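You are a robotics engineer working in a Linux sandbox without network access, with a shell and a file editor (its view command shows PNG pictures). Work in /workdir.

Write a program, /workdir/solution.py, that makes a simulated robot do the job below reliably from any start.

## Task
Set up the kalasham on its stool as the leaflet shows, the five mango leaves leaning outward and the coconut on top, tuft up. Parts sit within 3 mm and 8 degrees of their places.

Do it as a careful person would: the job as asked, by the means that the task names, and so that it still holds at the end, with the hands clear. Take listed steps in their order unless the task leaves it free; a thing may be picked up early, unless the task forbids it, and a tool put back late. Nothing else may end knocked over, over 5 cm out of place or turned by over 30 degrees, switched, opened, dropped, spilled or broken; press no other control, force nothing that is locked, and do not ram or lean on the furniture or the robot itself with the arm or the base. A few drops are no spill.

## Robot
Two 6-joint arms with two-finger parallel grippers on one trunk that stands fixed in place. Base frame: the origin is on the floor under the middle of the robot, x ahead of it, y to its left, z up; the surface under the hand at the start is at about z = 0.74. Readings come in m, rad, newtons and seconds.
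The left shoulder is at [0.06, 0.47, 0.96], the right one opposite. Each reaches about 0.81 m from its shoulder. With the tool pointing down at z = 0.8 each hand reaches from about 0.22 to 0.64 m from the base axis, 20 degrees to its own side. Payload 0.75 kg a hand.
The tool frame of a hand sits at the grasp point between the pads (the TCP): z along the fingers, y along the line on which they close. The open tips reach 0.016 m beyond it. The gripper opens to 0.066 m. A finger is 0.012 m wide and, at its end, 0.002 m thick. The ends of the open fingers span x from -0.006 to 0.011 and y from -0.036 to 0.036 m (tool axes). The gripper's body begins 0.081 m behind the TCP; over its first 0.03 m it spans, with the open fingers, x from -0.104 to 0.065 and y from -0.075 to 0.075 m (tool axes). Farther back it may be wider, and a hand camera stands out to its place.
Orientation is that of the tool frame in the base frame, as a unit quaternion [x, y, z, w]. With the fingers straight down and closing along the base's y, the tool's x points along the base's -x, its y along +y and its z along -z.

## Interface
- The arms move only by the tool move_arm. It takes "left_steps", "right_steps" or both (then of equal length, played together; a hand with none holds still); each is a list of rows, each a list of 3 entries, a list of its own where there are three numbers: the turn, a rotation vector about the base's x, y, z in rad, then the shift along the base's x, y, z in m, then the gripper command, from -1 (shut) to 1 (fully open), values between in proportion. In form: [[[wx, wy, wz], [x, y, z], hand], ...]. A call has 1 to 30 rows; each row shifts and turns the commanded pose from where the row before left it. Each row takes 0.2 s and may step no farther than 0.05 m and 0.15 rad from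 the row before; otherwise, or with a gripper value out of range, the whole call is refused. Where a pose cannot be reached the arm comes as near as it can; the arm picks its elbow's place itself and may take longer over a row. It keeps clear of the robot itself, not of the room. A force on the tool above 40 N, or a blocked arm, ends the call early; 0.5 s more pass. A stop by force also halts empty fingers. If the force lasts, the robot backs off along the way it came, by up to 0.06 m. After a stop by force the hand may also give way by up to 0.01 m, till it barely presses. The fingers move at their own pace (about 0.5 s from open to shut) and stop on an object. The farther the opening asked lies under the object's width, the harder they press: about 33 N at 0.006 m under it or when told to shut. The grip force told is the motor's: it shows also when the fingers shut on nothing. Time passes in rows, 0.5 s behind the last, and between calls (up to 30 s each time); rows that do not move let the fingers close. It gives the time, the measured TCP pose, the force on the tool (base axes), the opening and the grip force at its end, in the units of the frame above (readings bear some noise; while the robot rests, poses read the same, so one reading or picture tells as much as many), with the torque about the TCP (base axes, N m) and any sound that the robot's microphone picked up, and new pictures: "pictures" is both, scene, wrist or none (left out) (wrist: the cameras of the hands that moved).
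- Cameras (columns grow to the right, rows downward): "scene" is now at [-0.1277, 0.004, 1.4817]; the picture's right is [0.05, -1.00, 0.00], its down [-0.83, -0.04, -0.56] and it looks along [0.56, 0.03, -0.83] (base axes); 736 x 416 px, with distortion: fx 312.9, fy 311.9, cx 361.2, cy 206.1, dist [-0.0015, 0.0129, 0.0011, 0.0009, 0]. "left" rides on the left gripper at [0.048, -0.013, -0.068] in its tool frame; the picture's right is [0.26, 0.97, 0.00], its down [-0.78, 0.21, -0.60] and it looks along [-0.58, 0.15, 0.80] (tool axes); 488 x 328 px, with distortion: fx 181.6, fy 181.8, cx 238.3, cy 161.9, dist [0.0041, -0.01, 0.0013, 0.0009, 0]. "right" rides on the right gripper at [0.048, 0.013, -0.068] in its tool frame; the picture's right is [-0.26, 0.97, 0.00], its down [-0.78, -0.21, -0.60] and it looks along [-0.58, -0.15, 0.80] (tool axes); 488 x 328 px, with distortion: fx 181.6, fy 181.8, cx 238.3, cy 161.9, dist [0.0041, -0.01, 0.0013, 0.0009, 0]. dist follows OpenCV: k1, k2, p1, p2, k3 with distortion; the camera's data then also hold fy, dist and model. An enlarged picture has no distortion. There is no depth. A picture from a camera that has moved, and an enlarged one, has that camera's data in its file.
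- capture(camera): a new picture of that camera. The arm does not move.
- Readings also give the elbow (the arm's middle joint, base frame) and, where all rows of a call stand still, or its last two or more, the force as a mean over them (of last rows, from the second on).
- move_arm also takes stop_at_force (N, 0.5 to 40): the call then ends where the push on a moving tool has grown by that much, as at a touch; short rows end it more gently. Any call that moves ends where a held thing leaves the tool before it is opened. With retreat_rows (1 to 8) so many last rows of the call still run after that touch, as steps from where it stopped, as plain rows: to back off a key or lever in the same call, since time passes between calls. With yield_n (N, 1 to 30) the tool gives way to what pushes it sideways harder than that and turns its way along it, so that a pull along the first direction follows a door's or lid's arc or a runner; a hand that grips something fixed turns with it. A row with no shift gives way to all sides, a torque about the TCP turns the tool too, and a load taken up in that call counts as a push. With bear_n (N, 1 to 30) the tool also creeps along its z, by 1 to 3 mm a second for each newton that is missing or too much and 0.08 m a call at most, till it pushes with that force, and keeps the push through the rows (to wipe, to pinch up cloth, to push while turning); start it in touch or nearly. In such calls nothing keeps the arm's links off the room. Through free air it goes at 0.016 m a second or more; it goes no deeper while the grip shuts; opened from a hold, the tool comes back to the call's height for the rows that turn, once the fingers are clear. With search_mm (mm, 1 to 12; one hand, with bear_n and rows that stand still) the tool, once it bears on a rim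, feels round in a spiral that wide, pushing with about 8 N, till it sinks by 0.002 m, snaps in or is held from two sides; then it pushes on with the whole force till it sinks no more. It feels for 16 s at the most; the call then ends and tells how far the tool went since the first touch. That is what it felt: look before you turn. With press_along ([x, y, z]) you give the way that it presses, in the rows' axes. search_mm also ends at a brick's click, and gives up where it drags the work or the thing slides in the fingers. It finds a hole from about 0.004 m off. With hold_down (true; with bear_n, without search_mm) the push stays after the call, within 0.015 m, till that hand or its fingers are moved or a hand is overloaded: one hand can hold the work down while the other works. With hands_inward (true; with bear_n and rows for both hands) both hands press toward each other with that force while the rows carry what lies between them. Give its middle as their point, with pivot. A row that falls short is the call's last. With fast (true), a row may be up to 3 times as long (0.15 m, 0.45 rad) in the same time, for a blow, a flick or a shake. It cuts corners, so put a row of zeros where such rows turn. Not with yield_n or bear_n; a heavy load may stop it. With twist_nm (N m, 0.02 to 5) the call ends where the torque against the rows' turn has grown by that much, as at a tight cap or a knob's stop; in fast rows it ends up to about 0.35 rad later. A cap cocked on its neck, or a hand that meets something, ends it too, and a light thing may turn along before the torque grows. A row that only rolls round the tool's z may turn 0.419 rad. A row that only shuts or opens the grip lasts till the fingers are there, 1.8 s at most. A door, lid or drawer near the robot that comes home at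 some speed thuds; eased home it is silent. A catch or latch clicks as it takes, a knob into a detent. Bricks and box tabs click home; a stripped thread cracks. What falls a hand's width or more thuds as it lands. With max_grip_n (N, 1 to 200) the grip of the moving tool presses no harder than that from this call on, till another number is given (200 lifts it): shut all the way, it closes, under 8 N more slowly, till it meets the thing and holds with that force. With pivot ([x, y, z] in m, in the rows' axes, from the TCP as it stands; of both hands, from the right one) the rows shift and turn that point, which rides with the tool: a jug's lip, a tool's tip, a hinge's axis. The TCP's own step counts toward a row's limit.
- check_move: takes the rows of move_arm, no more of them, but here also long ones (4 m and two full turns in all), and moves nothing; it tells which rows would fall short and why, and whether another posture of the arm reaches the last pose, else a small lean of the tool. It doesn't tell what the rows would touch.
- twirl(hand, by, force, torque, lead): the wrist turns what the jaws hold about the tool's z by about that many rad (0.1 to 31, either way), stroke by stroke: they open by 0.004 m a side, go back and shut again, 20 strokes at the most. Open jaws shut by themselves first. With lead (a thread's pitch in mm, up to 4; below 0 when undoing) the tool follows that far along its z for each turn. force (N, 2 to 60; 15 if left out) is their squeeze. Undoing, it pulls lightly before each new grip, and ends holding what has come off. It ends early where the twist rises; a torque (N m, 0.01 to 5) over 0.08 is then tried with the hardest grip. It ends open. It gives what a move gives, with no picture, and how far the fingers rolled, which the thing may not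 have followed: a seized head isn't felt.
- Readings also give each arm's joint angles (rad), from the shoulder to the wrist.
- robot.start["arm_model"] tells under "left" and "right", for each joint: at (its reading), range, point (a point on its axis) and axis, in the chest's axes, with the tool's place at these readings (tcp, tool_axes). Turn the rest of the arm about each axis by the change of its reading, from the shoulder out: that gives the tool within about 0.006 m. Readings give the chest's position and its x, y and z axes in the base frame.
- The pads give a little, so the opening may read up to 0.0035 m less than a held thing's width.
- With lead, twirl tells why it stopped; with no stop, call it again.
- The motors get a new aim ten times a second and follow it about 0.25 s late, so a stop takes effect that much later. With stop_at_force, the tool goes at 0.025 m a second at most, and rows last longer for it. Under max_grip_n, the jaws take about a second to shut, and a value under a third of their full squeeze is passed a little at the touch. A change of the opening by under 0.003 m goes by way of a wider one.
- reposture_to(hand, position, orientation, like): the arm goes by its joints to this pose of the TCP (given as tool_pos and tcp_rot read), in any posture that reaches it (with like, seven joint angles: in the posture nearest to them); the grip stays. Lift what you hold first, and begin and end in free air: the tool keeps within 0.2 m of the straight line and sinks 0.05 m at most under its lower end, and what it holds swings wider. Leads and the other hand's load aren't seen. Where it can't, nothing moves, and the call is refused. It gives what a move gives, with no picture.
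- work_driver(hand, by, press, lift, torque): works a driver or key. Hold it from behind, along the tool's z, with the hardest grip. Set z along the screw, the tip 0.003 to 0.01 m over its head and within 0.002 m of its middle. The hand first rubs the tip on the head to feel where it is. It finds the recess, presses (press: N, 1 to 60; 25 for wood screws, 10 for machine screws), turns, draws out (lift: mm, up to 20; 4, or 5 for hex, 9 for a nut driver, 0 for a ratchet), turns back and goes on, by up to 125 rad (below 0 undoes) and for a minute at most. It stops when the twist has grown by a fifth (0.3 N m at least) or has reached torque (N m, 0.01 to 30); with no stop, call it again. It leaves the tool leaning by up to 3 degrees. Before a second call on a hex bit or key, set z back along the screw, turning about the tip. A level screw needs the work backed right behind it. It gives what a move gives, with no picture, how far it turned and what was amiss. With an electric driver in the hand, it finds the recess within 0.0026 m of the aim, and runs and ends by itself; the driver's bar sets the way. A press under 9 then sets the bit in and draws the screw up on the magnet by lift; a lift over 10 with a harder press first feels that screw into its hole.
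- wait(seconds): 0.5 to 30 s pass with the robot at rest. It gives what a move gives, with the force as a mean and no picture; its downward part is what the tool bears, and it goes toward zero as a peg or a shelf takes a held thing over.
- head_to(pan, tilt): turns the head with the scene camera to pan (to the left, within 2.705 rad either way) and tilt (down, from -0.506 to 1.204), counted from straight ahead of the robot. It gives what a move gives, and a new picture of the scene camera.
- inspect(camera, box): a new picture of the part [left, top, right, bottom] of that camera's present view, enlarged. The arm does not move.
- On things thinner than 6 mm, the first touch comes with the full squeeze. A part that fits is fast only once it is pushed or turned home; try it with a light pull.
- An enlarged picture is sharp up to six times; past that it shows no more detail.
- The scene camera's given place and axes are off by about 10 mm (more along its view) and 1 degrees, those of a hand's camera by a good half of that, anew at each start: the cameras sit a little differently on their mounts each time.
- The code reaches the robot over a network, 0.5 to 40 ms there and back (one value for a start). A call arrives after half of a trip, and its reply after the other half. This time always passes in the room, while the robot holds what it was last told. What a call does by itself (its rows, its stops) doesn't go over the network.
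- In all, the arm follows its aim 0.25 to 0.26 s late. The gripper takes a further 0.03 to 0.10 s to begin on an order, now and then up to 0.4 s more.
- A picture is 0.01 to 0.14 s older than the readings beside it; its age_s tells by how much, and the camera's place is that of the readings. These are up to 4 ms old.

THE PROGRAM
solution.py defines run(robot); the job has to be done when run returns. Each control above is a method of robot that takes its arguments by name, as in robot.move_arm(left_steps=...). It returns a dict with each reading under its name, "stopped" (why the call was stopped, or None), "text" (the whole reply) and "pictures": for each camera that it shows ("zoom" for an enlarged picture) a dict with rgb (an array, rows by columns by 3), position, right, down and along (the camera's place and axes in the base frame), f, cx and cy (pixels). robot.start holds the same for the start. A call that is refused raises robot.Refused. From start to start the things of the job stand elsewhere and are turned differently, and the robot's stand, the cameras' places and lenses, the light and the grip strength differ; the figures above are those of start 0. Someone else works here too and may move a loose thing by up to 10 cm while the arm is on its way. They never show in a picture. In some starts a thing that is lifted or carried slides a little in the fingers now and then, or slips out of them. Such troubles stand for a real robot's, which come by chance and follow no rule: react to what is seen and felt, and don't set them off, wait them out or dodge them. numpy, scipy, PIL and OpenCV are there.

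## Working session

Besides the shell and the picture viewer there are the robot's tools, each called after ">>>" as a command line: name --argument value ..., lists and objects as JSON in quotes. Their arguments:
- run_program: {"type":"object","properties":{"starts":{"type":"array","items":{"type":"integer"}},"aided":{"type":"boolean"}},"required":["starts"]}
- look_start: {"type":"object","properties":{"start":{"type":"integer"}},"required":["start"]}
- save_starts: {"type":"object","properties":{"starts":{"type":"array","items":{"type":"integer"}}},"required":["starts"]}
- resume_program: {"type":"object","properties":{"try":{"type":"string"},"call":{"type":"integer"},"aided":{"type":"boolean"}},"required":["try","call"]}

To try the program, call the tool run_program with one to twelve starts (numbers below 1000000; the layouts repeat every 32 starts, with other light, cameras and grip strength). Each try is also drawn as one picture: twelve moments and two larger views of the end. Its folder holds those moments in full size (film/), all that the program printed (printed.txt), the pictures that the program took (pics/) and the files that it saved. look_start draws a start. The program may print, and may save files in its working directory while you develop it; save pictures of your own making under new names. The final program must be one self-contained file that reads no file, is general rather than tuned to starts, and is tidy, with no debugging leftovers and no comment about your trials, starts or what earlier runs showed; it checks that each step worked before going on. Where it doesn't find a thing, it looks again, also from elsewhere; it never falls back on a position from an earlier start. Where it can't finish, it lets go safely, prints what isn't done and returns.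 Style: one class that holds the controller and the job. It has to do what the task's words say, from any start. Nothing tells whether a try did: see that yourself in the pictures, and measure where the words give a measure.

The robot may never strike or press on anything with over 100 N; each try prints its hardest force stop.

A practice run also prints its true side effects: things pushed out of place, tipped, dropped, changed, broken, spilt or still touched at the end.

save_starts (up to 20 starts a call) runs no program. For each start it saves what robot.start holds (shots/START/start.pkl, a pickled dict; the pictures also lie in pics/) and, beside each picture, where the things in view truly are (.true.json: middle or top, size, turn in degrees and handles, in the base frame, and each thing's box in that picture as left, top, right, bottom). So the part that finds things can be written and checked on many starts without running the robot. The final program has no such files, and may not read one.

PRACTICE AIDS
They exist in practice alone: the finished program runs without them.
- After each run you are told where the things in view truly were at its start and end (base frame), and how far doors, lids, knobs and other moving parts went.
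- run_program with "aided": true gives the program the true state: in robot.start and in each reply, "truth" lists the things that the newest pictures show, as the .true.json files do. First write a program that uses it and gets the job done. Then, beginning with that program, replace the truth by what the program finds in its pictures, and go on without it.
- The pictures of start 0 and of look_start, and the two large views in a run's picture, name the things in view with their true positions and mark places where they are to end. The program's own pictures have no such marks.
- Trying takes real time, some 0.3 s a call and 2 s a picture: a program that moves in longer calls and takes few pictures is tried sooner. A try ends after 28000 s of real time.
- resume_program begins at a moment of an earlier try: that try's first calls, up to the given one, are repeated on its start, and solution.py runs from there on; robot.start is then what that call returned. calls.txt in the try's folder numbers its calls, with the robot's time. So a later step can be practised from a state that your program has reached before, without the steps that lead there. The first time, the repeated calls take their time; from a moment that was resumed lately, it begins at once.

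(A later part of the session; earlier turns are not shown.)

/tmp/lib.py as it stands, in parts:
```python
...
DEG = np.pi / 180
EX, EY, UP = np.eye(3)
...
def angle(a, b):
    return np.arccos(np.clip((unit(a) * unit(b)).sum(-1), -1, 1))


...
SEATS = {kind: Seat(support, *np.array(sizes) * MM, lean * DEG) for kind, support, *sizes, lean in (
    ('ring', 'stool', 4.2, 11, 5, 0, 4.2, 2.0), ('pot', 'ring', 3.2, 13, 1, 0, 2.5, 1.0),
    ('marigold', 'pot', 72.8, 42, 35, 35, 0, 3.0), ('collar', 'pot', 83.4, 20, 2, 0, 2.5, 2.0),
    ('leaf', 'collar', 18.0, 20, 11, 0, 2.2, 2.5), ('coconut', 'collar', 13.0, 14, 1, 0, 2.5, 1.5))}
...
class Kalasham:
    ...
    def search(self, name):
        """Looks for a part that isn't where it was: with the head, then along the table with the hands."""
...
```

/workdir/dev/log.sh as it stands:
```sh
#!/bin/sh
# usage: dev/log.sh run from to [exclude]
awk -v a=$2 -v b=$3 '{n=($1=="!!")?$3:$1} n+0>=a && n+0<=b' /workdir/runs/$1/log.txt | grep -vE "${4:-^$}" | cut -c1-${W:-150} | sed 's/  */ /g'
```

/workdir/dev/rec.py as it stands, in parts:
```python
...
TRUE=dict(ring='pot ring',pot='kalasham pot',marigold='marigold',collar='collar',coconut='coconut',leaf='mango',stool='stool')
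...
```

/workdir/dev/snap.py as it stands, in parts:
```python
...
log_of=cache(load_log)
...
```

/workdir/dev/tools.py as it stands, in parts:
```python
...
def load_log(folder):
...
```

>>> run_program --starts '[32,37,39,44]' --aided true

```text
start 32: the program ran to its end; ended at 1018 s after 482 calls; force stops 0; side effects: none; picture: runs/018_start32/film.png
truly, at the start (base frame, m): kalasham stool middle [0.497, -0.019, 0.764], turned -34.0 degrees; brass pot ring middle [0.333, 0.012, 0.759], turned 84.0 degrees; kalasham pot middle [0.525, 0.152, 0.798], turned 9.0 degrees; marigold ring middle [0.447, 0.361, 0.757], turned 4.0 degrees; brass leaf collar middle [0.376, -0.211, 0.765], turned -7.0 degrees; enamel mango leaf middle [0.553, -0.17, 0.797], turned 0.0 degrees; enamel mango leaf middle [0.428, -0.329, 0.751], turned 30.0 degrees; enamel mango leaf middle [0.583, -0.234, 0.751], turned -39.0 degrees; enamel mango leaf middle [0.611, -0.469, 0.741], turned -56.0 degrees; enamel mango leaf middle [0.577, -0.376, 0.746], turned -20.0 degrees; turmeric coconut middle [0.687, 0.288, 0.808], turned -59.0 degrees; red felt board middle [0.5, -0.01, 0.753], turned -90.0 degrees
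truly, at the end (base frame, m): kalasham stool middle [0.495, -0.02, 0.764], turned -35.0 degrees; brass pot ring middle [0.494, -0.021, 0.783], turned 11.0 degrees; kalasham pot middle [0.493, -0.02, 0.835], turned 27.0 degrees; marigold ring middle [0.493, -0.02, 0.859], turned 36.0 degrees; brass leaf collar middle [0.493, -0.021, 0.885], turned -53.0 degrees; enamel mango leaf middle [0.551, -0.168, 0.797], turned 0.0 degrees; enamel mango leaf middle [0.558, -0.066, 0.932], turned -35.0 degrees; enamel mango leaf middle [0.58, -0.235, 0.751], turned -39.0 degrees; enamel mango leaf middle [0.557, 0.027, 0.932], turned 37.0 degrees; enamel mango leaf middle [0.574, -0.377, 0.746], turned -19.0 degrees; turmeric coconut middle [0.687, 0.288, 0.808], turned -59.0 degrees
3 done

start 37: the program ran to its end; ended at 1711 s after 716 calls; force stops 0; side effects: kalasham leaf is still touched; kalasham leaf is still touched; kalasham leaf is still touched; picture: runs/018_start37/film.png
truly, at the start (base frame, m): kalasham stool middle [0.484, -0.027, 0.764], turned -91.0 degrees; brass pot ring middle [0.298, 0.051, 0.76], turned 1.0 degrees; kalasham pot middle [0.534, 0.166, 0.798], turned -75.0 degrees; marigold ring middle [0.313, 0.262, 0.757], turned -90.0 degrees; brass leaf collar middle [0.349, -0.222, 0.765], turned -5.0 degrees; enamel mango leaf middle [0.503, -0.179, 0.767], turned 127.0 degrees; enamel mango leaf middle [0.326, -0.035, 0.747], turned -9.0 degrees; enamel mango leaf middle [0.529, -0.244, 0.751], turned -52.0 degrees; enamel mango leaf middle [0.566, -0.37, 0.751], turned -97.0 degrees; enamel mango leaf middle [0.391, -0.335, 0.75], turned -180.0 degrees; turmeric coconut middle [0.45, 0.318, 0.817], turned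 -154.0 degrees; red felt board middle [0.454, -0.027, 0.753], turned -91.0 degrees
truly, at the end (base frame, m): kalasham stool middle [0.484, -0.027, 0.764], turned -91.0 degrees; brass pot ring middle [0.483, -0.027, 0.783], turned -12.0 degrees; kalasham pot middle [0.484, -0.027, 0.835], turned -48.0 degrees; marigold ring middle [0.482, -0.028, 0.859], turned 126.0 degrees; brass leaf collar middle [0.292, -0.02, 0.773], turned 63.0 degrees; enamel mango leaf middle [0.368, -0.146, 0.764], turned -104.0 degrees; enamel mango leaf middle [0.426, -0.156, 0.764], turned -86.0 degrees; enamel mango leaf middle [0.217, -0.061, 0.801], turned -133.0 degrees; enamel mango leaf middle [0.21, 0.02, 0.759], turned 153.0 degrees; turmeric coconut middle [0.433, -0.244, 0.787], turned -140.0 degrees
3 done

start 39: the program ran to its end; ended at 1157 s after 567 calls; force stops 0; side effects: none; picture: runs/018_start39/film.png
truly, at the start (base frame, m): kalasham stool middle [0.471, 0.012, 0.764], turned 88.0 degrees; brass pot ring middle [0.389, 0.204, 0.76], turned -50.0 degrees; kalasham pot middle [0.522, 0.176, 0.798], turned -90.0 degrees; marigold ring middle [0.371, 0.363, 0.757], turned 142.0 degrees; brass leaf collar middle [0.369, -0.175, 0.765], turned -90.0 degrees; enamel mango leaf middle [0.41, -0.286, 0.751], turned -72.0 degrees; enamel mango leaf middle [0.335, -0.048, 0.751], turned -80.0 degrees; enamel mango leaf middle [0.453, -0.411, 0.754], turned 70.0 degrees; enamel mango leaf middle [0.541, -0.445, 0.742], turned -28.0 degrees; enamel mango leaf middle [0.548, -0.115, 0.751], turned 168.0 degrees; turmeric coconut middle [0.592, 0.385, 0.817], turned -22.0 degrees; red felt board middle [0.453, 0.001, 0.753], turned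 -90.0 degrees
truly, at the end (base frame, m): kalasham stool middle [0.471, 0.012, 0.764], turned 88.0 degrees; brass pot ring middle [0.47, 0.012, 0.783], turned 38.0 degrees; kalasham pot middle [0.469, 0.012, 0.835], turned -92.0 degrees; marigold ring middle [0.469, 0.012, 0.859], turned -136.0 degrees; brass leaf collar middle [0.468, 0.011, 0.885], turned -129.0 degrees; enamel mango leaf middle [0.53, -0.038, 0.932], turned -39.0 degrees; enamel mango leaf middle [0.448, 0.088, 0.932], turned 105.0 degrees; enamel mango leaf middle [0.535, 0.054, 0.932], turned 33.0 degrees; enamel mango leaf middle [0.39, 0.016, 0.932], turned 177.0 degrees; enamel mango leaf middle [0.438, -0.062, 0.932], turned -111.0 degrees; turmeric coconut middle [0.468, 0.012, 0.95], turned -40.0 degrees
10 done

start 44: the program crashed; ended at 894 s after 453 calls; force stops 0; side effects: kalasham leaf on the floor; kalasham leaf is still touched; picture: runs/018_start44/film.png
truly, at the start (base frame, m): kalasham stool middle [0.497, 0.004, 0.764], turned 85.0 degrees; brass pot ring middle [0.275, -0.063, 0.757], turned 71.0 degrees; kalasham pot middle [0.52, 0.165, 0.798], turned -90.0 degrees; marigold ring middle [0.365, 0.357, 0.757], turned -62.0 degrees; brass leaf collar middle [0.332, -0.213, 0.765], turned -62.0 degrees; enamel mango leaf middle [0.601, -0.325, 0.747], turned 108.0 degrees; enamel mango leaf middle [0.389, -0.369, 0.751], turned 149.0 degrees; enamel mango leaf middle [0.597, -0.418, 0.741], turned -2.0 degrees; enamel mango leaf middle [0.52, -0.203, 0.761], turned -173.0 degrees; enamel mango leaf middle [0.468, -0.412, 0.747], turned -7.0 degrees; turmeric coconut middle [0.545, 0.375, 0.817], turned -111.0 degrees; red felt board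 middle [0.45, -0.01, 0.753], turned -90.0 degrees; kalasham leaflet middle [0.754, -0.044, 0.873], turned -90.0 degrees
truly, at the end (base frame, m): kalasham stool middle [0.496, 0.003, 0.764], turned 85.0 degrees; brass pot ring middle [0.496, 0.003, 0.783], turned -11.0 degrees; kalasham pot middle [0.494, 0.003, 0.835], turned -101.0 degrees; marigold ring middle [0.494, 0.002, 0.859], turned 34.0 degrees; brass leaf collar middle [0.361, -0.51, 0.757], turned -46.0 degrees; enamel mango leaf middle [0.601, -0.325, 0.747], turned 108.0 degrees; enamel mango leaf middle [0.418, -0.455, 0.803], turned 44.0 degrees; enamel mango leaf middle [0.371, -0.514, 0.015], turned 136.0 degrees; enamel mango leaf middle [0.521, -0.203, 0.761], turned -173.0 degrees; enamel mango leaf middle [0.356, -0.458, 1.145], turned -102.0 degrees; turmeric coconut middle [0.545, 0.375, 0.817], turned -111.0 degrees
Traceback (most recent call last):
  File "solution.py", line 2413, in run
    k.work(); k.finish(); k.say('cpu',time.process_time()-t0); print(len(k.done),'done')
    ~~~~~~^^
  File "solution.py", line 2289, in work
    self.advance(todo[0])
    ~~~~~~~~~~~~^^^^^^^^^
  File "solution.py", line 2410, in advance
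    def advance(s,name): s.snap('advance',name); return super().advance(name)
                                                        ~~~~~~~~~~~~~~~^^^^^^
  File "solution.py", line 2206, in advance
    return self.put_down(hand)
           ~~~~~~~~~~~~~^^^^^^
  File "solution.py", line 2400, in put_down
    def put_down(s,hand): s.say('put down',hand); return super().put_down(hand)
                                                         ~~~~~~~~~~~~~~~~^^^^^^
  File "solution.py", line 2092, in put_down
    goal = self.spare_place(hand)
  File "solution.py", line 1916, in spare_place
    return min(options, key=lambda option: option[0] + self.best_grasp(name, option[1], loyalty=0)[0],
           ~~~^^^^^^^^^^^^^^^^^^^^^^^^^^^^^^^^^^^^^^^^^^^^^^^^^^^^^^^^^^^^^^^^^^^^^^^^^^^^^^^^^^^^^^^^
  File "solution.py", line 1916, in <lambda>
    return min(options, key=lambda option: option[0] + self.best_grasp(name, option[1], loyalty=0)[0],
                                                       ~~~~~~~~~~~~~~~^^^^^^^^^^^^^^^^^^^^^^^^^^^^
  File "solution.py", line 1860, in best_grasp
    onward[numbers] = self.placing(hand, name, usable['at'], usable['width']).min(1, initial=DETOUR)
                      ~~~~~~~~~~~~^^^^^^^^^^^^^^^^^^^^^^^^^^^^^^^^^^^^^^^^^^^
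  File "solution.py", line 1836, in placing
    goals = self.next_seats(name) if goals is None else goals
            ~~~~~~~~~~~~~~~^^^^^^
  File "solution.py", line 1810, in next_seats
    seats = self.seats(name)
  File "solution.py", line 1800, in seats
    base = self.at[SEATS[kind].support] @ frame(p=SEATS[kind].height * UP)
           ~~~~~~~^^^^^^^^^^^^^^^^^^^^^
KeyError: 'collar'
```

```bash
cd /workdir; dev/log.sh 018_start39 480 600 'settle|grip|posts|fit (ring|pot|marigold|leaf|stool)' | tail -42; for s in 32 37 44; do echo == $s; grep -E "SEATED|SETB|!!|reviewed|put|CENTRE" runs/018_start$s/log.txt | cut -c1-130 | sed 's/  */ /g'; done; python3 - <<'E'
import cv2
im=cv2.imread('/workdir/runs/018_start39/film.png'); print(im.shape); cv2.imwrite('/tmp/v.png',im[600:])
E
```

```text
 507 1012s fit collar 0.72 0.73/327 0.73/318 0.81/310 moved 1.2mm 1.2° err[0 1 1] tilt 1/0
 507 1012s misfit collar [-0.7 -0.6 0.6] 1.4°
 507 1012s fit collar 0.72 0.74/326 0.73/320 0.81/309 moved 0.2mm 0.0° err[0 1 2] tilt 1/0
 507 1012s fit collar 0.72 0.74/328 0.72/321 0.82/305 moved 0.4mm 0.1° err[-1 1 2] tilt 1/0
 507 1012s fit collar 0.73 0.75/327 0.73/322 0.81/307 moved 0.1mm 0.0° err[-1 1 2] tilt 1/0
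 507 1012s fit collar 0.72 0.73/331 0.73/324 0.82/307 moved 0.3mm 0.0° err[-1 1 2] tilt 1/0
 507 1012s fit collar 0.72 0.74/330 0.72/324 0.82/307 moved 0.2mm 0.0° err[0 1 2] tilt 1/0
 507 1012s reviewed ['ring', 'pot', 'marigold', 'collar', 'leaf3', 'leaf1', 'leaf2', 'leaf4', 'leaf5']
 510 1036s see coconut left ['coconut 0.71 err[-1 2 0] tilt 0/0']
 510 1036s approach left coconut w28 tip [ 4. -6. 112.] cost 0.0
 513 1039s fit coconut 0.65 0.58/108 0.74/156 moved 1.8mm 0.1° err[-2 1 2] tilt 0/0
 520 1050s load coconut 0.59 0.31/62 0.78/119 tries 1 shift [1.2 0.9 1.1] turn [ 2. 0. -0.] w 28.1 err[-2 -1 2] tilt 1/1
 520 1050s place left coconut
 526 1065s fit coconut 0.52 0.56/106 0.33/61 0.71/66 moved 0.6mm 1.5° err[-1 0 2] tilt 2/1
 526 1065s fit collar 0.67 0.67/227 0.79/6 0.76/213 moved 0.6mm 1.1° err[0 0 2] tilt 1/0
 535 1083s fit coconut 0.58 0.62/100 0.36/61 0.77/76 moved 0.8mm 0.8° err[-1 0 1] tilt 1/1
 535 1083s fit collar 0.60 0.59/196 0.70/9 0.69/186 moved 0.4mm 0.2° err[0 0 1] tilt 1/0
 543 1098s fit coconut 0.56 0.60/101 0.31/61 0.76/74 moved 0.2mm 0.2° err[-1 1 0] tilt 1/2
 543 1098s fit collar 0.64 0.63/205 0.77/13 0.73/185 moved 0.3mm 0.2° err[-1 1 1] tilt 0/0
 549 1108s fit coconut 0.57 0.62/101 0.33/61 0.77/75 moved 0.2mm 0.1° err[-1 0 1] tilt 1/1
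 549 1108s fit collar 0.63 0.60/201 0.78/10 0.73/189 moved 0.4mm 0.2° err[0 0 1] tilt 1/0
 553 1115s fit coconut 0.53 0.55/95 0.32/61 0.77/64 moved 0.1mm 0.4° err[-1 0 0] tilt 0/1
 553 1115s fit collar 0.64 0.64/171 0.89/10 0.70/141 moved 0.4mm 1.0° err[0 1 1] tilt 0/0
 553 1115s misfit coconut [-0.3 -0.2 0.8] 0.5°
 558 1123s fit coconut 0.55 0.58/149 0.40/81 0.83/61 moved 0.5mm 0.4° err[0 0 1] tilt 0/1
 558 1123s fit collar 0.64 0.63/173 0.84/39 0.70/132 moved 0.1mm 0.4° err[0 1 1] tilt 1/0
 558 1123s misfit coconut [ 0.4 -0.4 0.5] 0.4°
 558 1123s SEATED coconut
 558 1123s review
 567 1157s fit collar 0.65 0.70/177 0.67/66 0.76/71 moved 1.0mm 1.3° err[0 1 1] tilt 1/0
 567 1157s misfit collar [-0.7 -0.3 0.5] 1.5°
 567 1157s fit collar 0.63 0.68/176 0.66/64 0.73/73 moved 0.2mm 0.1° err[-1 0 1] tilt 1/0
 567 1157s fit collar 0.64 0.69/177 0.67/60 0.74/76 moved 0.5mm 0.1° err[-1 1 2] tilt 1/0
 567 1157s fit collar 0.63 0.70/179 0.59/57 0.73/81 moved 0.1mm 0.1° err[-1 1 2] tilt 1/0
 567 1157s fit collar 0.64 0.71/170 0.69/63 0.71/88 moved 0.2mm 0.1° err[-1 1 2] tilt 2/0
 567 1157s fit collar 0.64 0.70/171 0.68/64 0.73/88 moved 0.1mm 0.1° err[-1 1 2] tilt 2/0
 567 1157s fit coconut 0.62 0.69/150 0.57/106 0.67/132 moved 0.6mm 0.5° err[0 0 1] tilt 1/1
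 567 1157s fit collar 0.67 0.71/172 0.69/58 0.72/88 moved 0.2mm 0.1° err[-1 1 2] tilt 2/0
 567 1157s misfit coconut [ 0.6 -0.3 -0.4] 0.5°
 567 1157s reviewed ['ring', 'pot', 'marigold', 'collar', 'leaf3', 'leaf1', 'leaf2', 'leaf4', 'leaf5', 'coconut']
 567 1157s END The kalasham is set up.
 567 1157s cpu 265.221055727
== 32
 86 186s SEATED ring
 126 251s SEATED pot
 163 313s SEATED marigold
 201 380s SEATED collar
 238 449s SEATED leaf4
 257 497s SETBACK Setback: the leaf is stuck in its slot.
 263 514s reviewed ['ring', 'pot', 'marigold', 'collar', 'leaf4']
 279 556s SETBACK Setback: the leaf is stuck in its slot.
 285 570s reviewed ['ring', 'pot', 'marigold', 'collar', 'leaf4']
 301 610s SETBACK Setback: the leaf is stuck in its slot.
 310 636s reviewed ['ring', 'pot', 'marigold', 'collar', 'leaf4']
 417 863s SEATED leaf5
 435 908s SETBACK Setback: the leaf is stuck in its slot.
 451 958s reviewed ['ring', 'pot', 'marigold', 'leaf4', 'leaf5']
 463 980s SETBACK Setback: the leaf is stuck in its slot.
 469 991s reviewed ['ring', 'pot', 'marigold', 'leaf4']
 481 1014s SETBACK Setback: the leaf is stuck in its slot.
== 37
 86 188s SEATED ring
 94 207s SETBACK Setback: the pot is not where it was.
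 100 222s reviewed ['ring']
 133 276s SEATED pot
 166 331s SEATED marigold
 206 393s SEATED collar
 248 470s SEATED leaf5
 303 576s SEATED leaf2
 352 693s SEATED leaf4
 404 789s SEATED leaf1
 472 922s SEATED leaf3
 481 949s reviewed ['ring', 'pot', 'marigold', 'collar', 'leaf5', 'leaf2', 'leaf4', 'leaf1', 'leaf3']
 504 1016s SETBACK Setback: the coconut and the collar cannot be made out together.
 517 1063s reviewed ['ring', 'pot', 'marigold', 'collar', 'leaf5', 'leaf2', 'leaf4', 'leaf1', 'leaf3']
 517 1063s put down left
 545 1153s SETBACK Setback: the coconut and the collar cannot be made out together.
 559 1198s reviewed ['ring', 'pot', 'marigold', 'collar', 'leaf5', 'leaf2', 'leaf4', 'leaf1', 'leaf3']
 559 1198s put down left
 572 1238s SETBACK Setback: the coconut is not where it was.
 581 1270s reviewed ['ring', 'pot', 'marigold', 'collar', 'leaf5', 'leaf2', 'leaf4', 'leaf1', 'leaf3']
 617 1369s SEATED coconut
 642 1509s reviewed ['ring', 'pot', 'marigold', 'collar', 'coconut']
 653 1555s put down right
!! call 654 None ['heard: thud']
!! call 655 None ['heard: thud']
 671 1591s SETBACK Setback: the leaf is not where it was.
 685 1644s reviewed ['ring', 'pot']
 685 1644s CENTRE marigold
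 703 1686s reviewed ['ring', 'pot', 'marigold']
 715 1697s SETBACK Setback: the collar is not where it was.
== 44
 90 186s SEATED ring
 134 254s SEATED pot
 171 315s SEATED marigold
 214 382s SEATED collar
 252 463s SEATED leaf2
 352 625s SEATED leaf1
 429 792s SETBACK Setback: the leaf and the collar cannot be made out together.
!! call 437 None ['heard: thud, thud, thud']
 453 894s reviewed ['ring', 'pot', 'marigold']
 453 894s put down right
(1000, 1280, 3)
```

View /tmp/v.png

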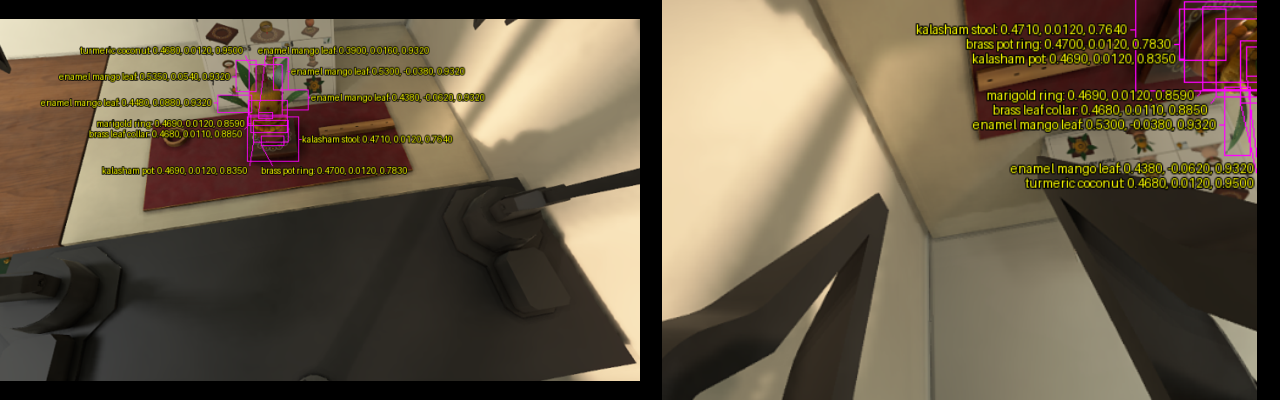

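```bash
cd /workdir && dev/log.sh 018_start32 240 302 'fit (collar|ring|pot|marigold|stool)|misfit|posts|review'; python3 - <<'E'
import sys; sys.path.insert(0,'/workdir/dev')
from snap import *
L=log_of('/workdir/runs/018_start32')
for i in range(251,259):
    n,kw,r=L[i]
    if n=='move_arm':
        s=np.array([x[1] for x in kw['right_steps']]).sum(0)
        print(i,len(kw['right_steps']),(s*1000).round(1),np.round(r['right_tool_pos'],4),np.round(r['right_contact_force'],1),np.round(r['right_torque'],2),r['right_grip_width'])
L=log_of('/workdir/runs/018_start39')
for t in [r for _,_,r in L if r.get('truth')][-1]['truth']: print(t)
E
```

```text
 244 467s see leaf right ['leaf1 0.78 err[-1 -1 -3] tilt 1/2', 'leaf2 0.82 err[-4 0 2] tilt 66/66']
 244 467s approach right leaf1 w2 tip [ 6. 4. 35.] cost 2.5
 247 478s fit leaf1 0.77 0.85/41 0.83/89 moved 1.9mm 0.8° err[-2 -1 -1] tilt 1/2
 250 484s settle x2 [0.3 0.3 0.8]
 252 488s grip right miss [-0. -0.3 -0.2] -> [-0. 0.4 -0.2] w 2.2 F 27.4 lean 48
 256 495s grip right miss [ 0.3 -0.2 0. ] -> [ 0.5 -0.1 0. ] w 23.3 F 0.1 lean 48
 257 497s SETBACK Setback: the leaf is stuck in its slot.
 263 514s fit leaf4 0.78 0.86/87 0.87/33 moved 2.8mm 4.0° err[-2 -1 1] tilt 4/4
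 266 522s see leaf right ['leaf1 0.78 err[-1 -1 -2] tilt 2/3', 'leaf2 0.85 err[-4 0 1] tilt 67/66']
 266 522s approach right leaf1 w2 tip [ 7. 5. 36.] cost 3.4
 269 537s fit leaf1 0.67 0.64/59 0.82/89 moved 1.4mm 1.3° err[-3 -1 -1] tilt 2/3
 272 544s settle x2 [-0.1 -1. -0.2]
 274 547s grip right miss [ 0. -0.2 0.2] -> [ 0.4 0.5 -0. ] w 2.8 F 26.7 lean 57
 278 554s grip right miss [ 0.4 -0. 0.2] -> [ 0.4 -0.1 0.3] w 23.1 F 0.0 lean 56
 279 556s SETBACK Setback: the leaf is stuck in its slot.
 285 570s fit leaf4 0.77 0.86/87 0.77/23 moved 2.1mm 2.2° err[-3 -1 1] tilt 2/4
 288 578s see leaf right ['leaf1 0.80 err[-1 -1 -2] tilt 2/3', 'leaf2 0.82 err[-4 0 1] tilt 65/66']
 288 578s approach right leaf1 w2 tip [ 6. 4. 35.] cost 4.0
 291 591s fit leaf1 0.67 0.66/59 0.82/86 moved 1.4mm 1.2° err[-3 -1 -2] tilt 2/3
 294 598s settle x2 [ 0.5 -0.1 -0.3]
 296 602s grip right miss [ 0.1 0.1 -0.8] -> [-0. 0.9 -0.5] w 2.0 F 26.6 lean 47
 300 608s grip right miss [ 0.5 -0.3 -0. ] -> [-0.1 -0.4 -0.9] w 22.9 F 0.1 lean 47
 301 610s SETBACK Setback: the leaf is stuck in its slot.
251 7 [ -6.2  15.1 -14.7] [ 0.53  -0.178  0.793] [-0.6 -0.4  2.5] [-0.06  0.08  0.02] 0.0232
252 5 [0 0 0] [ 0.53  -0.177  0.793] [ 2.4 -0.4  3.6] [-0.01 -0.1   0.22] 0.0022
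253 5 [ 3.5  1.2 20.7] [ 0.53  -0.178  0.794] [ 9.9  3.8 -8.5] [ 0.06 -0.37 -0.08] 0.0022
254 5 [-0.9 -0.4  6.2] [ 0.529 -0.178  0.795] [ 14.3   5.6 -13.8] [-0.08 -0.31  0.07] 0.0022
255 5 [ -1.5  -2.  -24.5] [ 0.53  -0.179  0.795] [-3.1 -1.1  2.2] [ 0.03 -0.08  0.13] 0.0021
256 5 [0 0 0] [ 0.53  -0.179  0.795] [ 2.3  0.2 -0.7] [0.01 0.   0.01] 0.0233
257 7 [ 18.2 -34.1  44.1] [ 0.54  -0.208  0.822] [-1.   0.  -4.1] [ 0.05 -0.13 -0.05] 0.0233
258 20 [-191.7 -233.   310.1] [ 0.361 -0.439  1.152] [5.6 0.8 4.7] [ 0.04  0.01 -0.06] 0.0233
{'name': 'kalasham stool', 'centre': [0.471, 0.012, 0.764], 'size': [0.144, 0.144, 0.03], 'yaw': 88.0, 'tilt': 0, 'foot_top_z': [0.749, 0.779]}
{'name': 'brass pot ring', 'centre': [0.47, 0.012, 0.783], 'size': [0.07, 0.07, 0.022], 'yaw': 38.0, 'tilt': 0, 'foot_top_z': [0.772, 0.794]}
{'name': 'kalasham pot', 'centre': [0.469, 0.012, 0.835], 'size': [0.1, 0.1, 0.099], 'yaw': -92.0, 'tilt': 0, 'foot_top_z': [0.786, 0.885]}
{'name': 'marigold ring', 'centre': [0.469, 0.012, 0.859], 'size': [0.11, 0.11, 0.022], 'yaw': -136.0, 'tilt': 1, 'foot_top_z': [0.846, 0.871]}
{'name': 'brass leaf collar', 'centre': [0.468, 0.011, 0.885], 'size': [0.105, 0.105, 0.033], 'yaw': -129.0, 'tilt': 0, 'foot_top_z': [0.869, 0.902]}
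{'name': 'enamel mango leaf', 'centre': [0.53, -0.038, 0.932], 'size': [0.066, 0.034, 0.092], 'yaw': -39.0, 'tilt': 4, 'foot_top_z': [0.884, 0.98]}
{'name': 'enamel mango leaf', 'centre': [0.448, 0.088, 0.932], 'size': [0.066, 0.034, 0.092], 'yaw': 105.0, 'tilt': 4, 'foot_top_z': [0.884, 0.98]}
{'name': 'enamel mango leaf', 'centre': [0.535, 0.054, 0.932], 'size': [0.066, 0.034, 0.092], 'yaw': 33.0, 'tilt': 4, 'foot_top_z': [0.884, 0.98]}
{'name': 'enamel mango leaf', 'centre': [0.39, 0.016, 0.932], 'size': [0.066, 0.034, 0.092], 'yaw': 177.0, 'tilt': 4, 'foot_top_z': [0.884, 0.98]}
{'name': 'enamel mango leaf', 'centre': [0.438, -0.062, 0.932], 'size': [0.066, 0.034, 0.092], 'yaw': -111.0, 'tilt': 5, 'foot_top_z': [0.883, 0.981]}
{'name': 'turmeric coconut', 'centre': [0.468, 0.012, 0.95], 'size': [0.083, 0.083, 0.136], 'yaw': -40.0, 'tilt': 1, 'foot_top_z': [0.882, 1.019]}
```

```bash
cd /workdir && dev/log.sh 018_start44 385 440 'settle|posts|review'; echo; dev/log.sh 018_start37 482 545 'settle|posts|fit (ring|pot|marigold|leaf|stool)|misfit' | awk '!($3=="fit" && $4=="collar" && $1==517)'
```

```text
 388 711s fit leaf3 0.65 0.69/44 0.79/46 0.71/69 moved 1.0mm 1.0° err[0 1 1] tilt 0/1
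 388 711s fit collar 0.71 0.75/229 0.72/282 0.83/326 moved 0.3mm 0.0° err[0 1 1] tilt 0/0
 394 723s fit leaf3 0.67 0.69/30 0.71/59 0.91/42 moved 1.1mm 0.4° err[-1 1 2] tilt 1/0
 394 723s fit collar 0.72 0.74/228 0.81/325 0.74/278 moved 0.2mm 0.0° err[0 1 1] tilt 0/0
 394 723s misfit leaf3 [-1.2 0.3 2.8] 1.1°
 400 734s fit leaf3 0.65 0.79/43 0.82/50 0.64/71 moved 0.9mm 0.6° err[0 0 2] tilt 1/2
 400 734s fit collar 0.72 0.76/237 0.72/287 0.83/321 moved 0.3mm 0.1° err[-1 1 1] tilt 0/0
 408 750s fit leaf3 0.67 0.75/43 0.65/70 0.89/48 moved 0.7mm 0.2° err[0 0 2] tilt 1/2
 408 750s fit collar 0.72 0.74/236 0.84/317 0.73/285 moved 0.3mm 0.1° err[-1 1 1] tilt 1/0
 414 762s fit leaf3 0.63 0.76/42 0.79/47 0.66/69 moved 0.8mm 0.6° err[0 1 2] tilt 1/2
 414 762s fit collar 0.72 0.75/236 0.73/288 0.82/324 moved 0.1mm 0.1° err[-1 1 1] tilt 0/0
 420 774s fit leaf3 0.63 0.76/28 0.55/58 0.93/42 moved 0.8mm 1.7° err[-1 0 1] tilt 3/1
 420 774s fit collar 0.72 0.74/231 0.81/323 0.74/275 moved 0.2mm 0.1° err[0 1 1] tilt 1/0
 420 774s misfit leaf3 [-0.4 -1.7 2.7] 2.7°
 429 792s fit leaf3 0.59 0.61/45 0.73/48 0.66/70 moved 0.7mm 0.8° err[0 0 1] tilt 1/4
 429 792s fit collar 0.39 0.38/235 0.41/277 0.48/327 moved 1.7mm 0.4° err[ 0 0 -6] tilt 1/10
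 429 792s SETBACK Setback: the leaf and the collar cannot be made out together.
 434 809s load leaf3 0.48 0.62/39 0.54/44 tries 9 shift [ 2. -1.2 -1.3] turn [ 1. 85. -1.] w 2.4 err[3 3 3] tilt 46/47
 435 809s fit stool 0.71 0.71/140 moved 0.6mm 0.0° err[0 0 0] tilt 0/0
!! call 437 None ['heard: thud, thud, thud']

 484 967s see coconut left ['coconut 0.62 err[0 1 0] tilt 1/0']
 484 967s approach left coconut w28 tip [ 2. -8. 114.] cost 0.0
 487 973s fit coconut 0.58 0.56/120 0.65/138 moved 2.5mm 1.0° err[1 3 2] tilt 0/0
 492 984s grip left miss [ 0.2 0.4 -0.2] -> [ 0.2 -0. -0.2] w 28.3 F 33.0 lean 60
 495 986s load coconut 0.61 0.48/66 0.72/124 tries 1 shift [0.5 0.2 1.3] turn [-0. -0. -1.] w 28.3 err[0 1 2] tilt 1/0
 495 986s place left coconut
 504 1016s fit coconut 0.24 0.32/13 0.27/58 0.30/102 moved 1.5mm 1.4° err[-25 8 -6] tilt 1/28
 504 1016s fit collar 0.47 0.57/131 0.66/11 0.46/215 moved 2.1mm 0.2° err[-3 2 0] tilt 1/2
 504 1016s SETBACK Setback: the coconut and the collar cannot be made out together.
 510 1038s load coconut 0.49 0.42/69 0.63/58 tries 9 shift [1.3 0.3 0.2] turn [ 3. 49. 2.] w 28.1 err[2 1 1] tilt 25/30
 510 1038s review
 517 1063s reviewed ['ring', 'pot', 'marigold', 'collar', 'leaf5', 'leaf2', 'leaf4', 'leaf1', 'leaf3']
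 517 1063s put down left
 521 1095s grip left miss [-0.2 -1.8 0. ] -> [-0.1 -1.8 -0.1] w 38.1 F 0.0 lean 12
 526 1104s see coconut left ['coconut 0.50 err[ 5 2 -5] tilt 1/0']
 526 1104s approach left coconut w28 tip [ -4. -6. 112.] cost 0.0
 529 1112s fit coconut 0.54 0.60/132 0.53/126 moved 7.0mm 1.2° err[1 1 1] tilt 0/0
 533 1121s grip left miss [ 0.5 0.5 -0.4] -> [ 0.8 0.2 -0.6] w 28.1 F 33.6 lean 60
 536 1123s load coconut 0.53 0.56/66 0.57/112 tries 9 shift [0.7 0.1 0.9] turn [ 0. -0. -0.] w 28.1 err[0 1 1] tilt 1/1
 536 1123s place left coconut
 545 1153s fit coconut 0.28 0.29/13 0.36/70 0.35/101 moved 1.1mm 2.3° err[19 -8 -4] tilt 1/20
 545 1153s fit collar 0.68 0.73/128 0.43/11 0.73/247 moved 0.7mm 0.4° err[0 1 0] tilt 1/0
 545 1153s SETBACK Setback: the coconut and the collar cannot be made out together.
```

```bash
cd /workdir && dev/log.sh 018_start37 559 626 'settle|posts|fit (ring|pot|marigold|stool)' | awk '!($1==581 || $1==559)' | head -48; python3 - <<'E'
import sys; sys.path.insert(0,'/workdir/dev')
from snap import *
from scipy.spatial.transform import Rotation as Ro
for run,a,b in (('018_start37',495,501),('018_start37',536,541),('018_start39',520,523)):
    L=log_of('/workdir/runs/'+run); R0=Ro.from_quat(L[a][2].get('left_tcp_rot') or L[a-2][2]['left_tcp_rot']); R=Ro.identity()
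    for i in range(a+1,b):
        n,kw,r=L[i]
        if n=='move_arm' and 'left_steps' in kw:
            t=[]
            for w,_,_ in kw['left_steps']: R=Ro.from_rotvec(w)*R; t.append(int(angle(R.apply(UP),UP)/DEG))
            print(run,i,t,r['left_grip_width'])
E
```

```text
 564 1224s grip left miss [ 0.4 -0.5 1.5] -> [ 1.1 -0. 1.6] w 35.8 F 0.7 lean 12
 569 1232s see coconut left ['coconut 0.47 err[ 5 2 -2] tilt 12/0']
 569 1232s approach left coconut w28 tip [ -2. -7. 112.] cost 0.0
 572 1238s fit coconut 0.38 0.42/104 0.38/142 moved 1.9mm 2.0° err[ 5 2 -2] tilt 12/0
 572 1238s SETBACK Setback: the coconut is not where it was.
 572 1238s review
 584 1295s see coconut left ['coconut 0.55 err[0 1 1] tilt 1/0']
 584 1295s approach left coconut w28 tip [ -4. -6. 112.] cost 0.0
 587 1301s fit coconut 0.57 0.65/120 0.55/126 moved 1.0mm 0.3° err[1 1 2] tilt 0/0
 591 1311s grip left miss [0.4 0.6 1.2] -> [0.5 0.4 1.1] w 28.5 F 32.7 lean 60
 594 1314s load coconut 0.53 0.62/65 0.53/112 tries 9 shift [-1. 0.1 1.9] turn [-0. -0. -1.] w 28.5 err[0 1 2] tilt 1/0
 594 1314s place left coconut
 602 1342s fit coconut 0.57 0.58/11 0.46/64 0.80/80 moved 5.1mm 5.0° err[-1 1 1] tilt 5/6
 602 1342s fit collar 0.53 0.59/133 0.63/32 0.55/225 moved 1.2mm 0.5° err[-1 1 2] tilt 1/0
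 608 1354s fit coconut 0.57 0.78/16 0.43/65 0.77/87 moved 0.7mm 0.3° err[-1 1 1] tilt 1/1
 608 1354s fit collar 0.51 0.60/109 0.48/11 0.52/187 moved 0.7mm 0.3° err[0 0 1] tilt 0/0
 612 1360s fit coconut 0.60 0.85/15 0.47/64 0.81/80 moved 0.8mm 0.3° err[-1 0 0] tilt 0/0
 612 1360s fit collar 0.49 0.52/92 0.45/14 0.52/168 moved 0.6mm 0.2° err[0 0 1] tilt 0/0
 612 1360s misfit coconut [ 0.3 -0.3 1.2] 0.3°
 613 1367s grip left miss [ 0.5 -0. 3. ] -> [ 0.5 -0.2 2.6] w 38.5 F 0.0 lean 55
 617 1369s fit coconut 0.60 0.75/14 0.53/92 0.79/96 moved 1.1mm 1.2° err[-1 0 0] tilt 1/1
 617 1369s fit collar 0.51 0.55/112 0.53/38 0.54/166 moved 0.4mm 0.1° err[0 0 1] tilt 0/0
 617 1369s misfit coconut [0.2 0.1 0.4] 1.2°
 617 1369s SEATED coconut
 617 1369s review
 626 1404s fit collar 0.52 0.56/156 0.57/88 0.56/78 moved 0.7mm 2.6° err[0 1 2] tilt 3/0
 626 1404s misfit collar [ 0.1 -0. -0.1] 4.3°
 626 1404s fit leaf5 0.06 0.09/56 0.39/25 0.15/35 moved 1.7mm 1.1° err[15 24 4] tilt 3/4
 626 1404s fit collar 0.52 0.56/153 0.55/95 0.56/59 moved 0.5mm 0.1° err[0 1 2] tilt 3/0
 626 1404s fit leaf2 0.03 0.05/65 0.05/32 0.25/33 moved 2.6mm 1.2° err[-16 24 0] tilt 3/4
 626 1404s fit collar 0.51 0.55/153 0.55/96 0.54/80 moved 0.1mm 0.1° err[0 1 2] tilt 3/0
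 626 1404s fit leaf4 0.18 0.59/43 0.58/29 0.07/53 moved 2.4mm 1.2° err[ 0 -24 1] tilt 3/4
 626 1404s fit collar 0.50 0.54/157 0.50/87 0.57/79 moved 0.3mm 0.1° err[0 1 2] tilt 3/0
 626 1404s fit leaf1 0.07 0.39/52 0.12/54 0.04/40 moved 1.0mm 0.6° err[-29 -6 -2] tilt 3/5
 626 1404s fit collar 0.50 0.55/162 0.53/91 0.55/79 moved 0.1mm 0.0° err[0 1 2] tilt 3/0
 626 1404s fit leaf3 0.15 0.42/70 0.20/40 0.25/54 moved 2.0mm 3.0° err[25 -5 5] tilt 3/4
 626 1404s fit collar 0.49 0.54/161 0.53/89 0.55/72 moved 0.2mm 0.2° err[0 1 2] tilt 3/0
 626 1404s fit coconut 0.65 0.69/148 0.73/142 0.62/116 moved 0.8mm 0.8° err[0 0 1] tilt 1/1
 626 1404s fit collar 0.51 0.53/172 0.49/83 0.59/66 moved 0.3mm 0.2° err[0 1 2] tilt 3/0
 626 1404s misfit coconut [ 0.5 -0.5 -0.8] 0.8°
018_start37 496 [2, 7, 12, 17, 22, 27, 31, 34, 37, 40, 44, 47, 50, 53, 56, 59, 62, 65, 67, 70, 72, 74, 77, 78, 80, 82, 83, 84, 85, 86] 0.0283
018_start37 497 [87, 87, 87, 87, 87, 86, 85, 84, 83, 81, 80, 78, 76, 73, 71, 69, 66, 63, 60, 57, 54, 50, 47, 43, 40, 36, 32, 28, 24, 20] 0.0285
018_start37 498 [16, 12, 9, 5, 4, 6, 6, 5, 4, 4, 3, 3, 3, 3, 3] 0.0281
018_start37 499 [3, 5, 5, 5, 4, 4, 4, 4, 4] 0.0281
018_start37 500 [4, 5, 5, 4, 3, 3, 3, 3] 0.0281
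018_start37 537 [2, 7, 11, 16, 21, 25, 30, 34, 38, 42, 46, 50, 54, 58, 61, 65, 68, 71, 74, 77, 80, 82, 85, 87, 88, 90, 91, 92, 93, 93] 0.0278
018_start37 538 [93, 93, 92, 91, 90, 89, 87, 85, 83, 81, 79, 76, 73, 71, 68, 65, 63, 60, 58, 56, 54, 52, 50, 50, 49, 49, 45, 42, 39, 36] 0.0277
018_start37 539 [34, 31, 29, 26, 23, 20, 18, 15, 12, 10, 7, 4, 3, 3, 3] 0.0277
018_start37 540 [4, 6, 6, 6, 5, 5, 5, 5, 5] 0.0277
018_start39 521 [1, 2, 4, 5, 7, 8, 9, 11, 14, 17, 19, 22, 25, 27, 30, 32, 25, 20, 16, 11, 6, 2, 2, 2, 2] 0.0281
018_start39 522 [2, 3, 3, 3, 3, 2, 2, 2, 2] 0.0281
```

```bash
cd /workdir && python3 - <<'E'
import cv2,glob,numpy as np
I=[cv2.imread(glob.glob('/workdir/runs/%s/fits/%04d_*.jpg'%a)[0]) for a in (('018_start37',569),('018_start37',594),('018_start39',513),('018_start39',520))]
J=cv2.imread(glob.glob('/workdir/runs/018_start39/fits/0549_*.jpg')[0])
cv2.imwrite('/tmp/v.png',np.vstack([np.hstack(I[:2]),np.hstack(I[2:]),np.pad(J,((0,0),(0,330),(0,0)))]))
E
cat dev/refit.py
```

```text
"refits logged measure/load snapshots: refit.py runpattern name"
from snap import *
def one(f):
    k,a=restore(f,loud=False,draw=False)
    if 'measure' in f:
        if not any(sys.argv[2] in n for n in a[0]): return []
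        k.measure(a[0],[k.unpacked(v) for v in a[1]])
    else:
        if sys.argv[2] not in k.held[a[0]][0]: return []
        k.check_load(a[0])
    return [f.split('/')[3][-2:]+' '+os.path.basename(f)[:4]+l for l in k.lines if sys.argv[2] in l]
if __name__=='__main__':
    from multiprocessing import Pool
    cv2.setNumThreads(1)
    for r in Pool(2).map(one,sorted(snaps(sys.argv[1],'*measure')+snaps(sys.argv[1],'*load'))):
        for l in r: print(l[:140])
```

View /tmp/v.png

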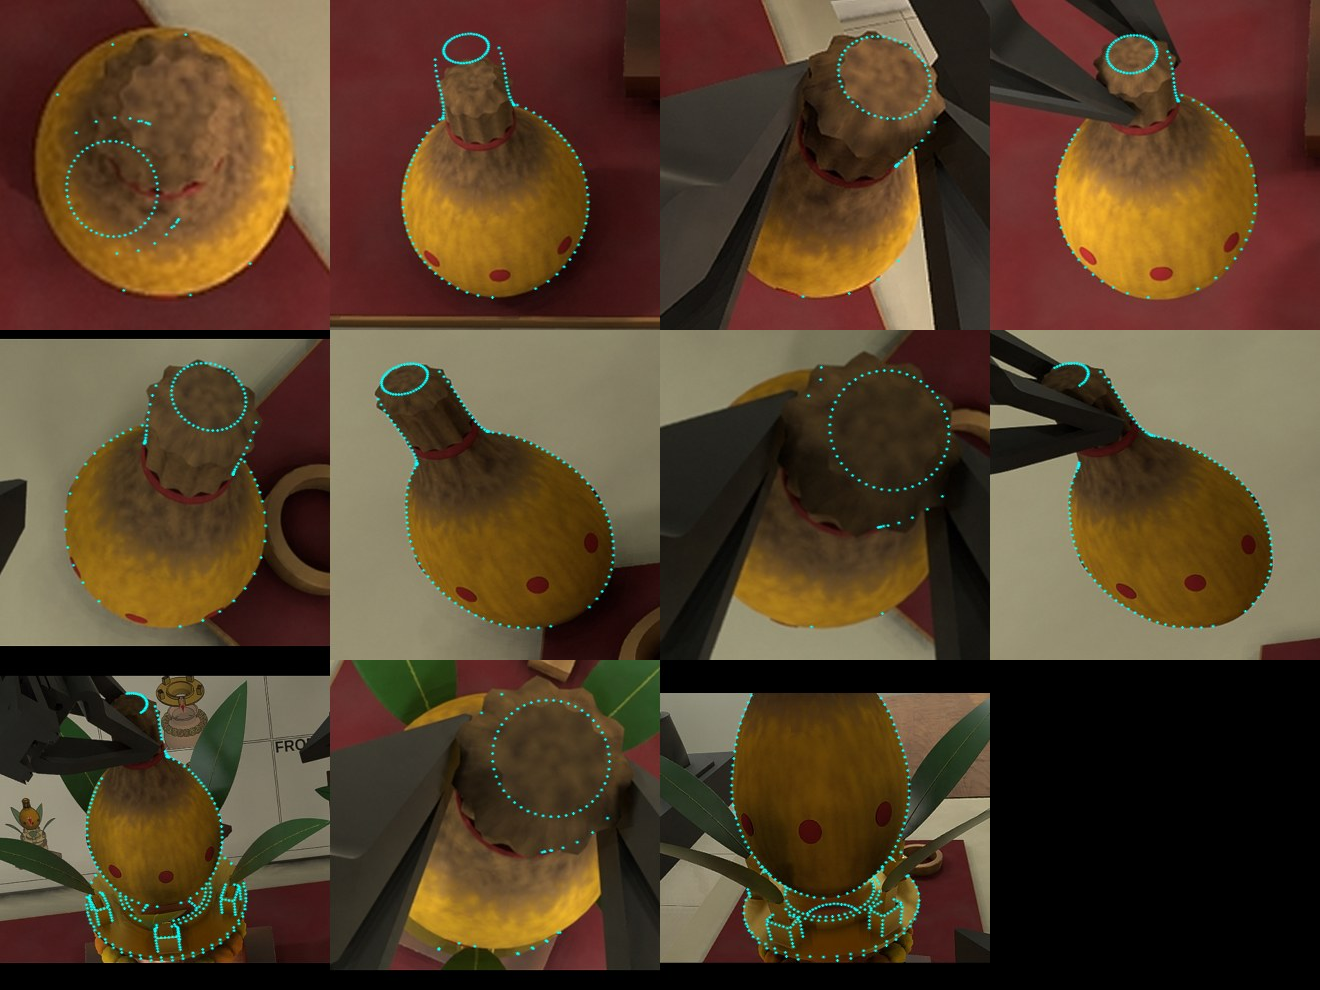

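```bash
cd /workdir && cat > dev/off.py <<'E'
"true offsets of seated parts from their supports, beside what the program measured"
from snap import *
import re
for run in sorted(sum([glob.glob('/workdir/runs/%s_start*'%a) for a in sys.argv[1:]],[])):
    L=load_log(run); lines=open(run+'/log.txt').read().split('\n'); out=[]; hand=None; held=''
    for i,l in enumerate(lines):
        if ' place ' in l: hand=l.split()[3]; held=''
        if ' misfit ' in l and 'SEATED' not in lines[i+1]: held=re.search(r'\[(.*)\]',l).group(1)
        m=re.match(r'\s*(\d+) +\d+s SEATED (ring|pot|collar|coconut)',l)
        if m:
            n=int(m.group(1)); t={}
            for _,_,r in L[:n+1]:
                for x in r.get('truth') or []: t[x['name']]=np.array(x['centre'])
            g=lambda k:[v for nm,v in t.items() if TRUE[k] in nm][0]
            k=m.group(2); d=((g(k)-g(SEATS[k].support))*1000).round()[:2].astype(int) if t else ''
            f=lambda s:','.join(s.split()[:2])
            out.append('%s/%s true%s held[%s] after[%s]'%(k[:3],hand[0],d,f(held),f(re.search(r'\[(.*)\]',lines[i-1]).group(1))))
    print(run[-11:],' | '.join(out))
E
python3 dev/off.py 016 018
```

```text
016_start32 rin/r true[-1 -1] held[-0.8,-0.4] after[-0.5,-0.] | pot/l true[0 0] held[-0.3,0.6] after[-0.3,0.9] | col/r true[0 0] held[0.5,0.4] after[0.4,0.5]
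016_start34 rin/l true[-1 -1] held[-1.2,-0.7] after[-0.8,-1.1] | pot/l true[ 0 -1] held[0.8,-0.9] after[0.7,-0.3] | col/r true[ 1 -1] held[0.6,-0.1] after[0.9,-0.2]
016_start37 rin/r true[0 0] held[-0.7,0.1] after[-0.2,0.4] | pot/l true[-1  0] held[-0.3,-0.9] after[-0.5,-1.1]
016_start39 rin/l true[-1  1] held[-1.,0.6] after[-0.6,0.5] | pot/l true[-1  0] held[-0.7,-1.1] after[-0.7,-0.9] | col/r true[-1 -1] held[-0.4,-0.2] after[-0.2,0.1]
016_start41 rin/r true[-1  0] held[-0.7,-0.6] after[-0.5,-0.7] | pot/l true[-1  0] held[-1.5,-0.] after[-1.4,-0.1]
016_start44 rin/r true[0 1] held[-0.5,-0.1] after[0.1,1.] | pot/l true[-1  0] held[-1.5,-0.3] after[-0.9,-0.1] | col/r true[-1 -1] held[-0.5,0.] after[-0.3,0.1]
018_start32 rin/r true[0 0] held[-0.9,-0.9] after[-0.1,-0.2] | pot/l true[-1  1] held[-0.4,0.9] after[-0.4,1.1] | col/r true[ 0 -1] held[-0.2,-0.5] after[-0.3,-0.2]
018_start37 rin/r true[-1  0] held[-1.,-0.5] after[-1.2,-0.] | pot/l true[-1 -1] held[-0.8,-1.2] after[-0.5,-1.2] | col/r true[ 0 -1] held[1.3,-0.3] after[1.,-0.2] | coc/l true[0 1] held[0.3,-0.3] after[0.2,0.1]
018_start39 rin/l true[-1  1] held[-0.9,0.3] after[-0.6,0.4] | pot/l true[-1 -1] held[-1.4,-0.5] after[-1.2,-1.2] | col/r true[-1 -1] held[0.4,-0.6] after[-0.,-0.4] | coc/l true[0 1] held[-0.3,-0.2] after[0.4,-0.4]
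018_start44 rin/r true[0 0] held[-0.2,-1.3] after[-0.2,-0.8] | pot/l true[-2  0] held[-1.1,-0.8] after[-1.1,-0.7] | col/r true[0 0] held[-0.1,0.9] after[-0.1,0.9]
```

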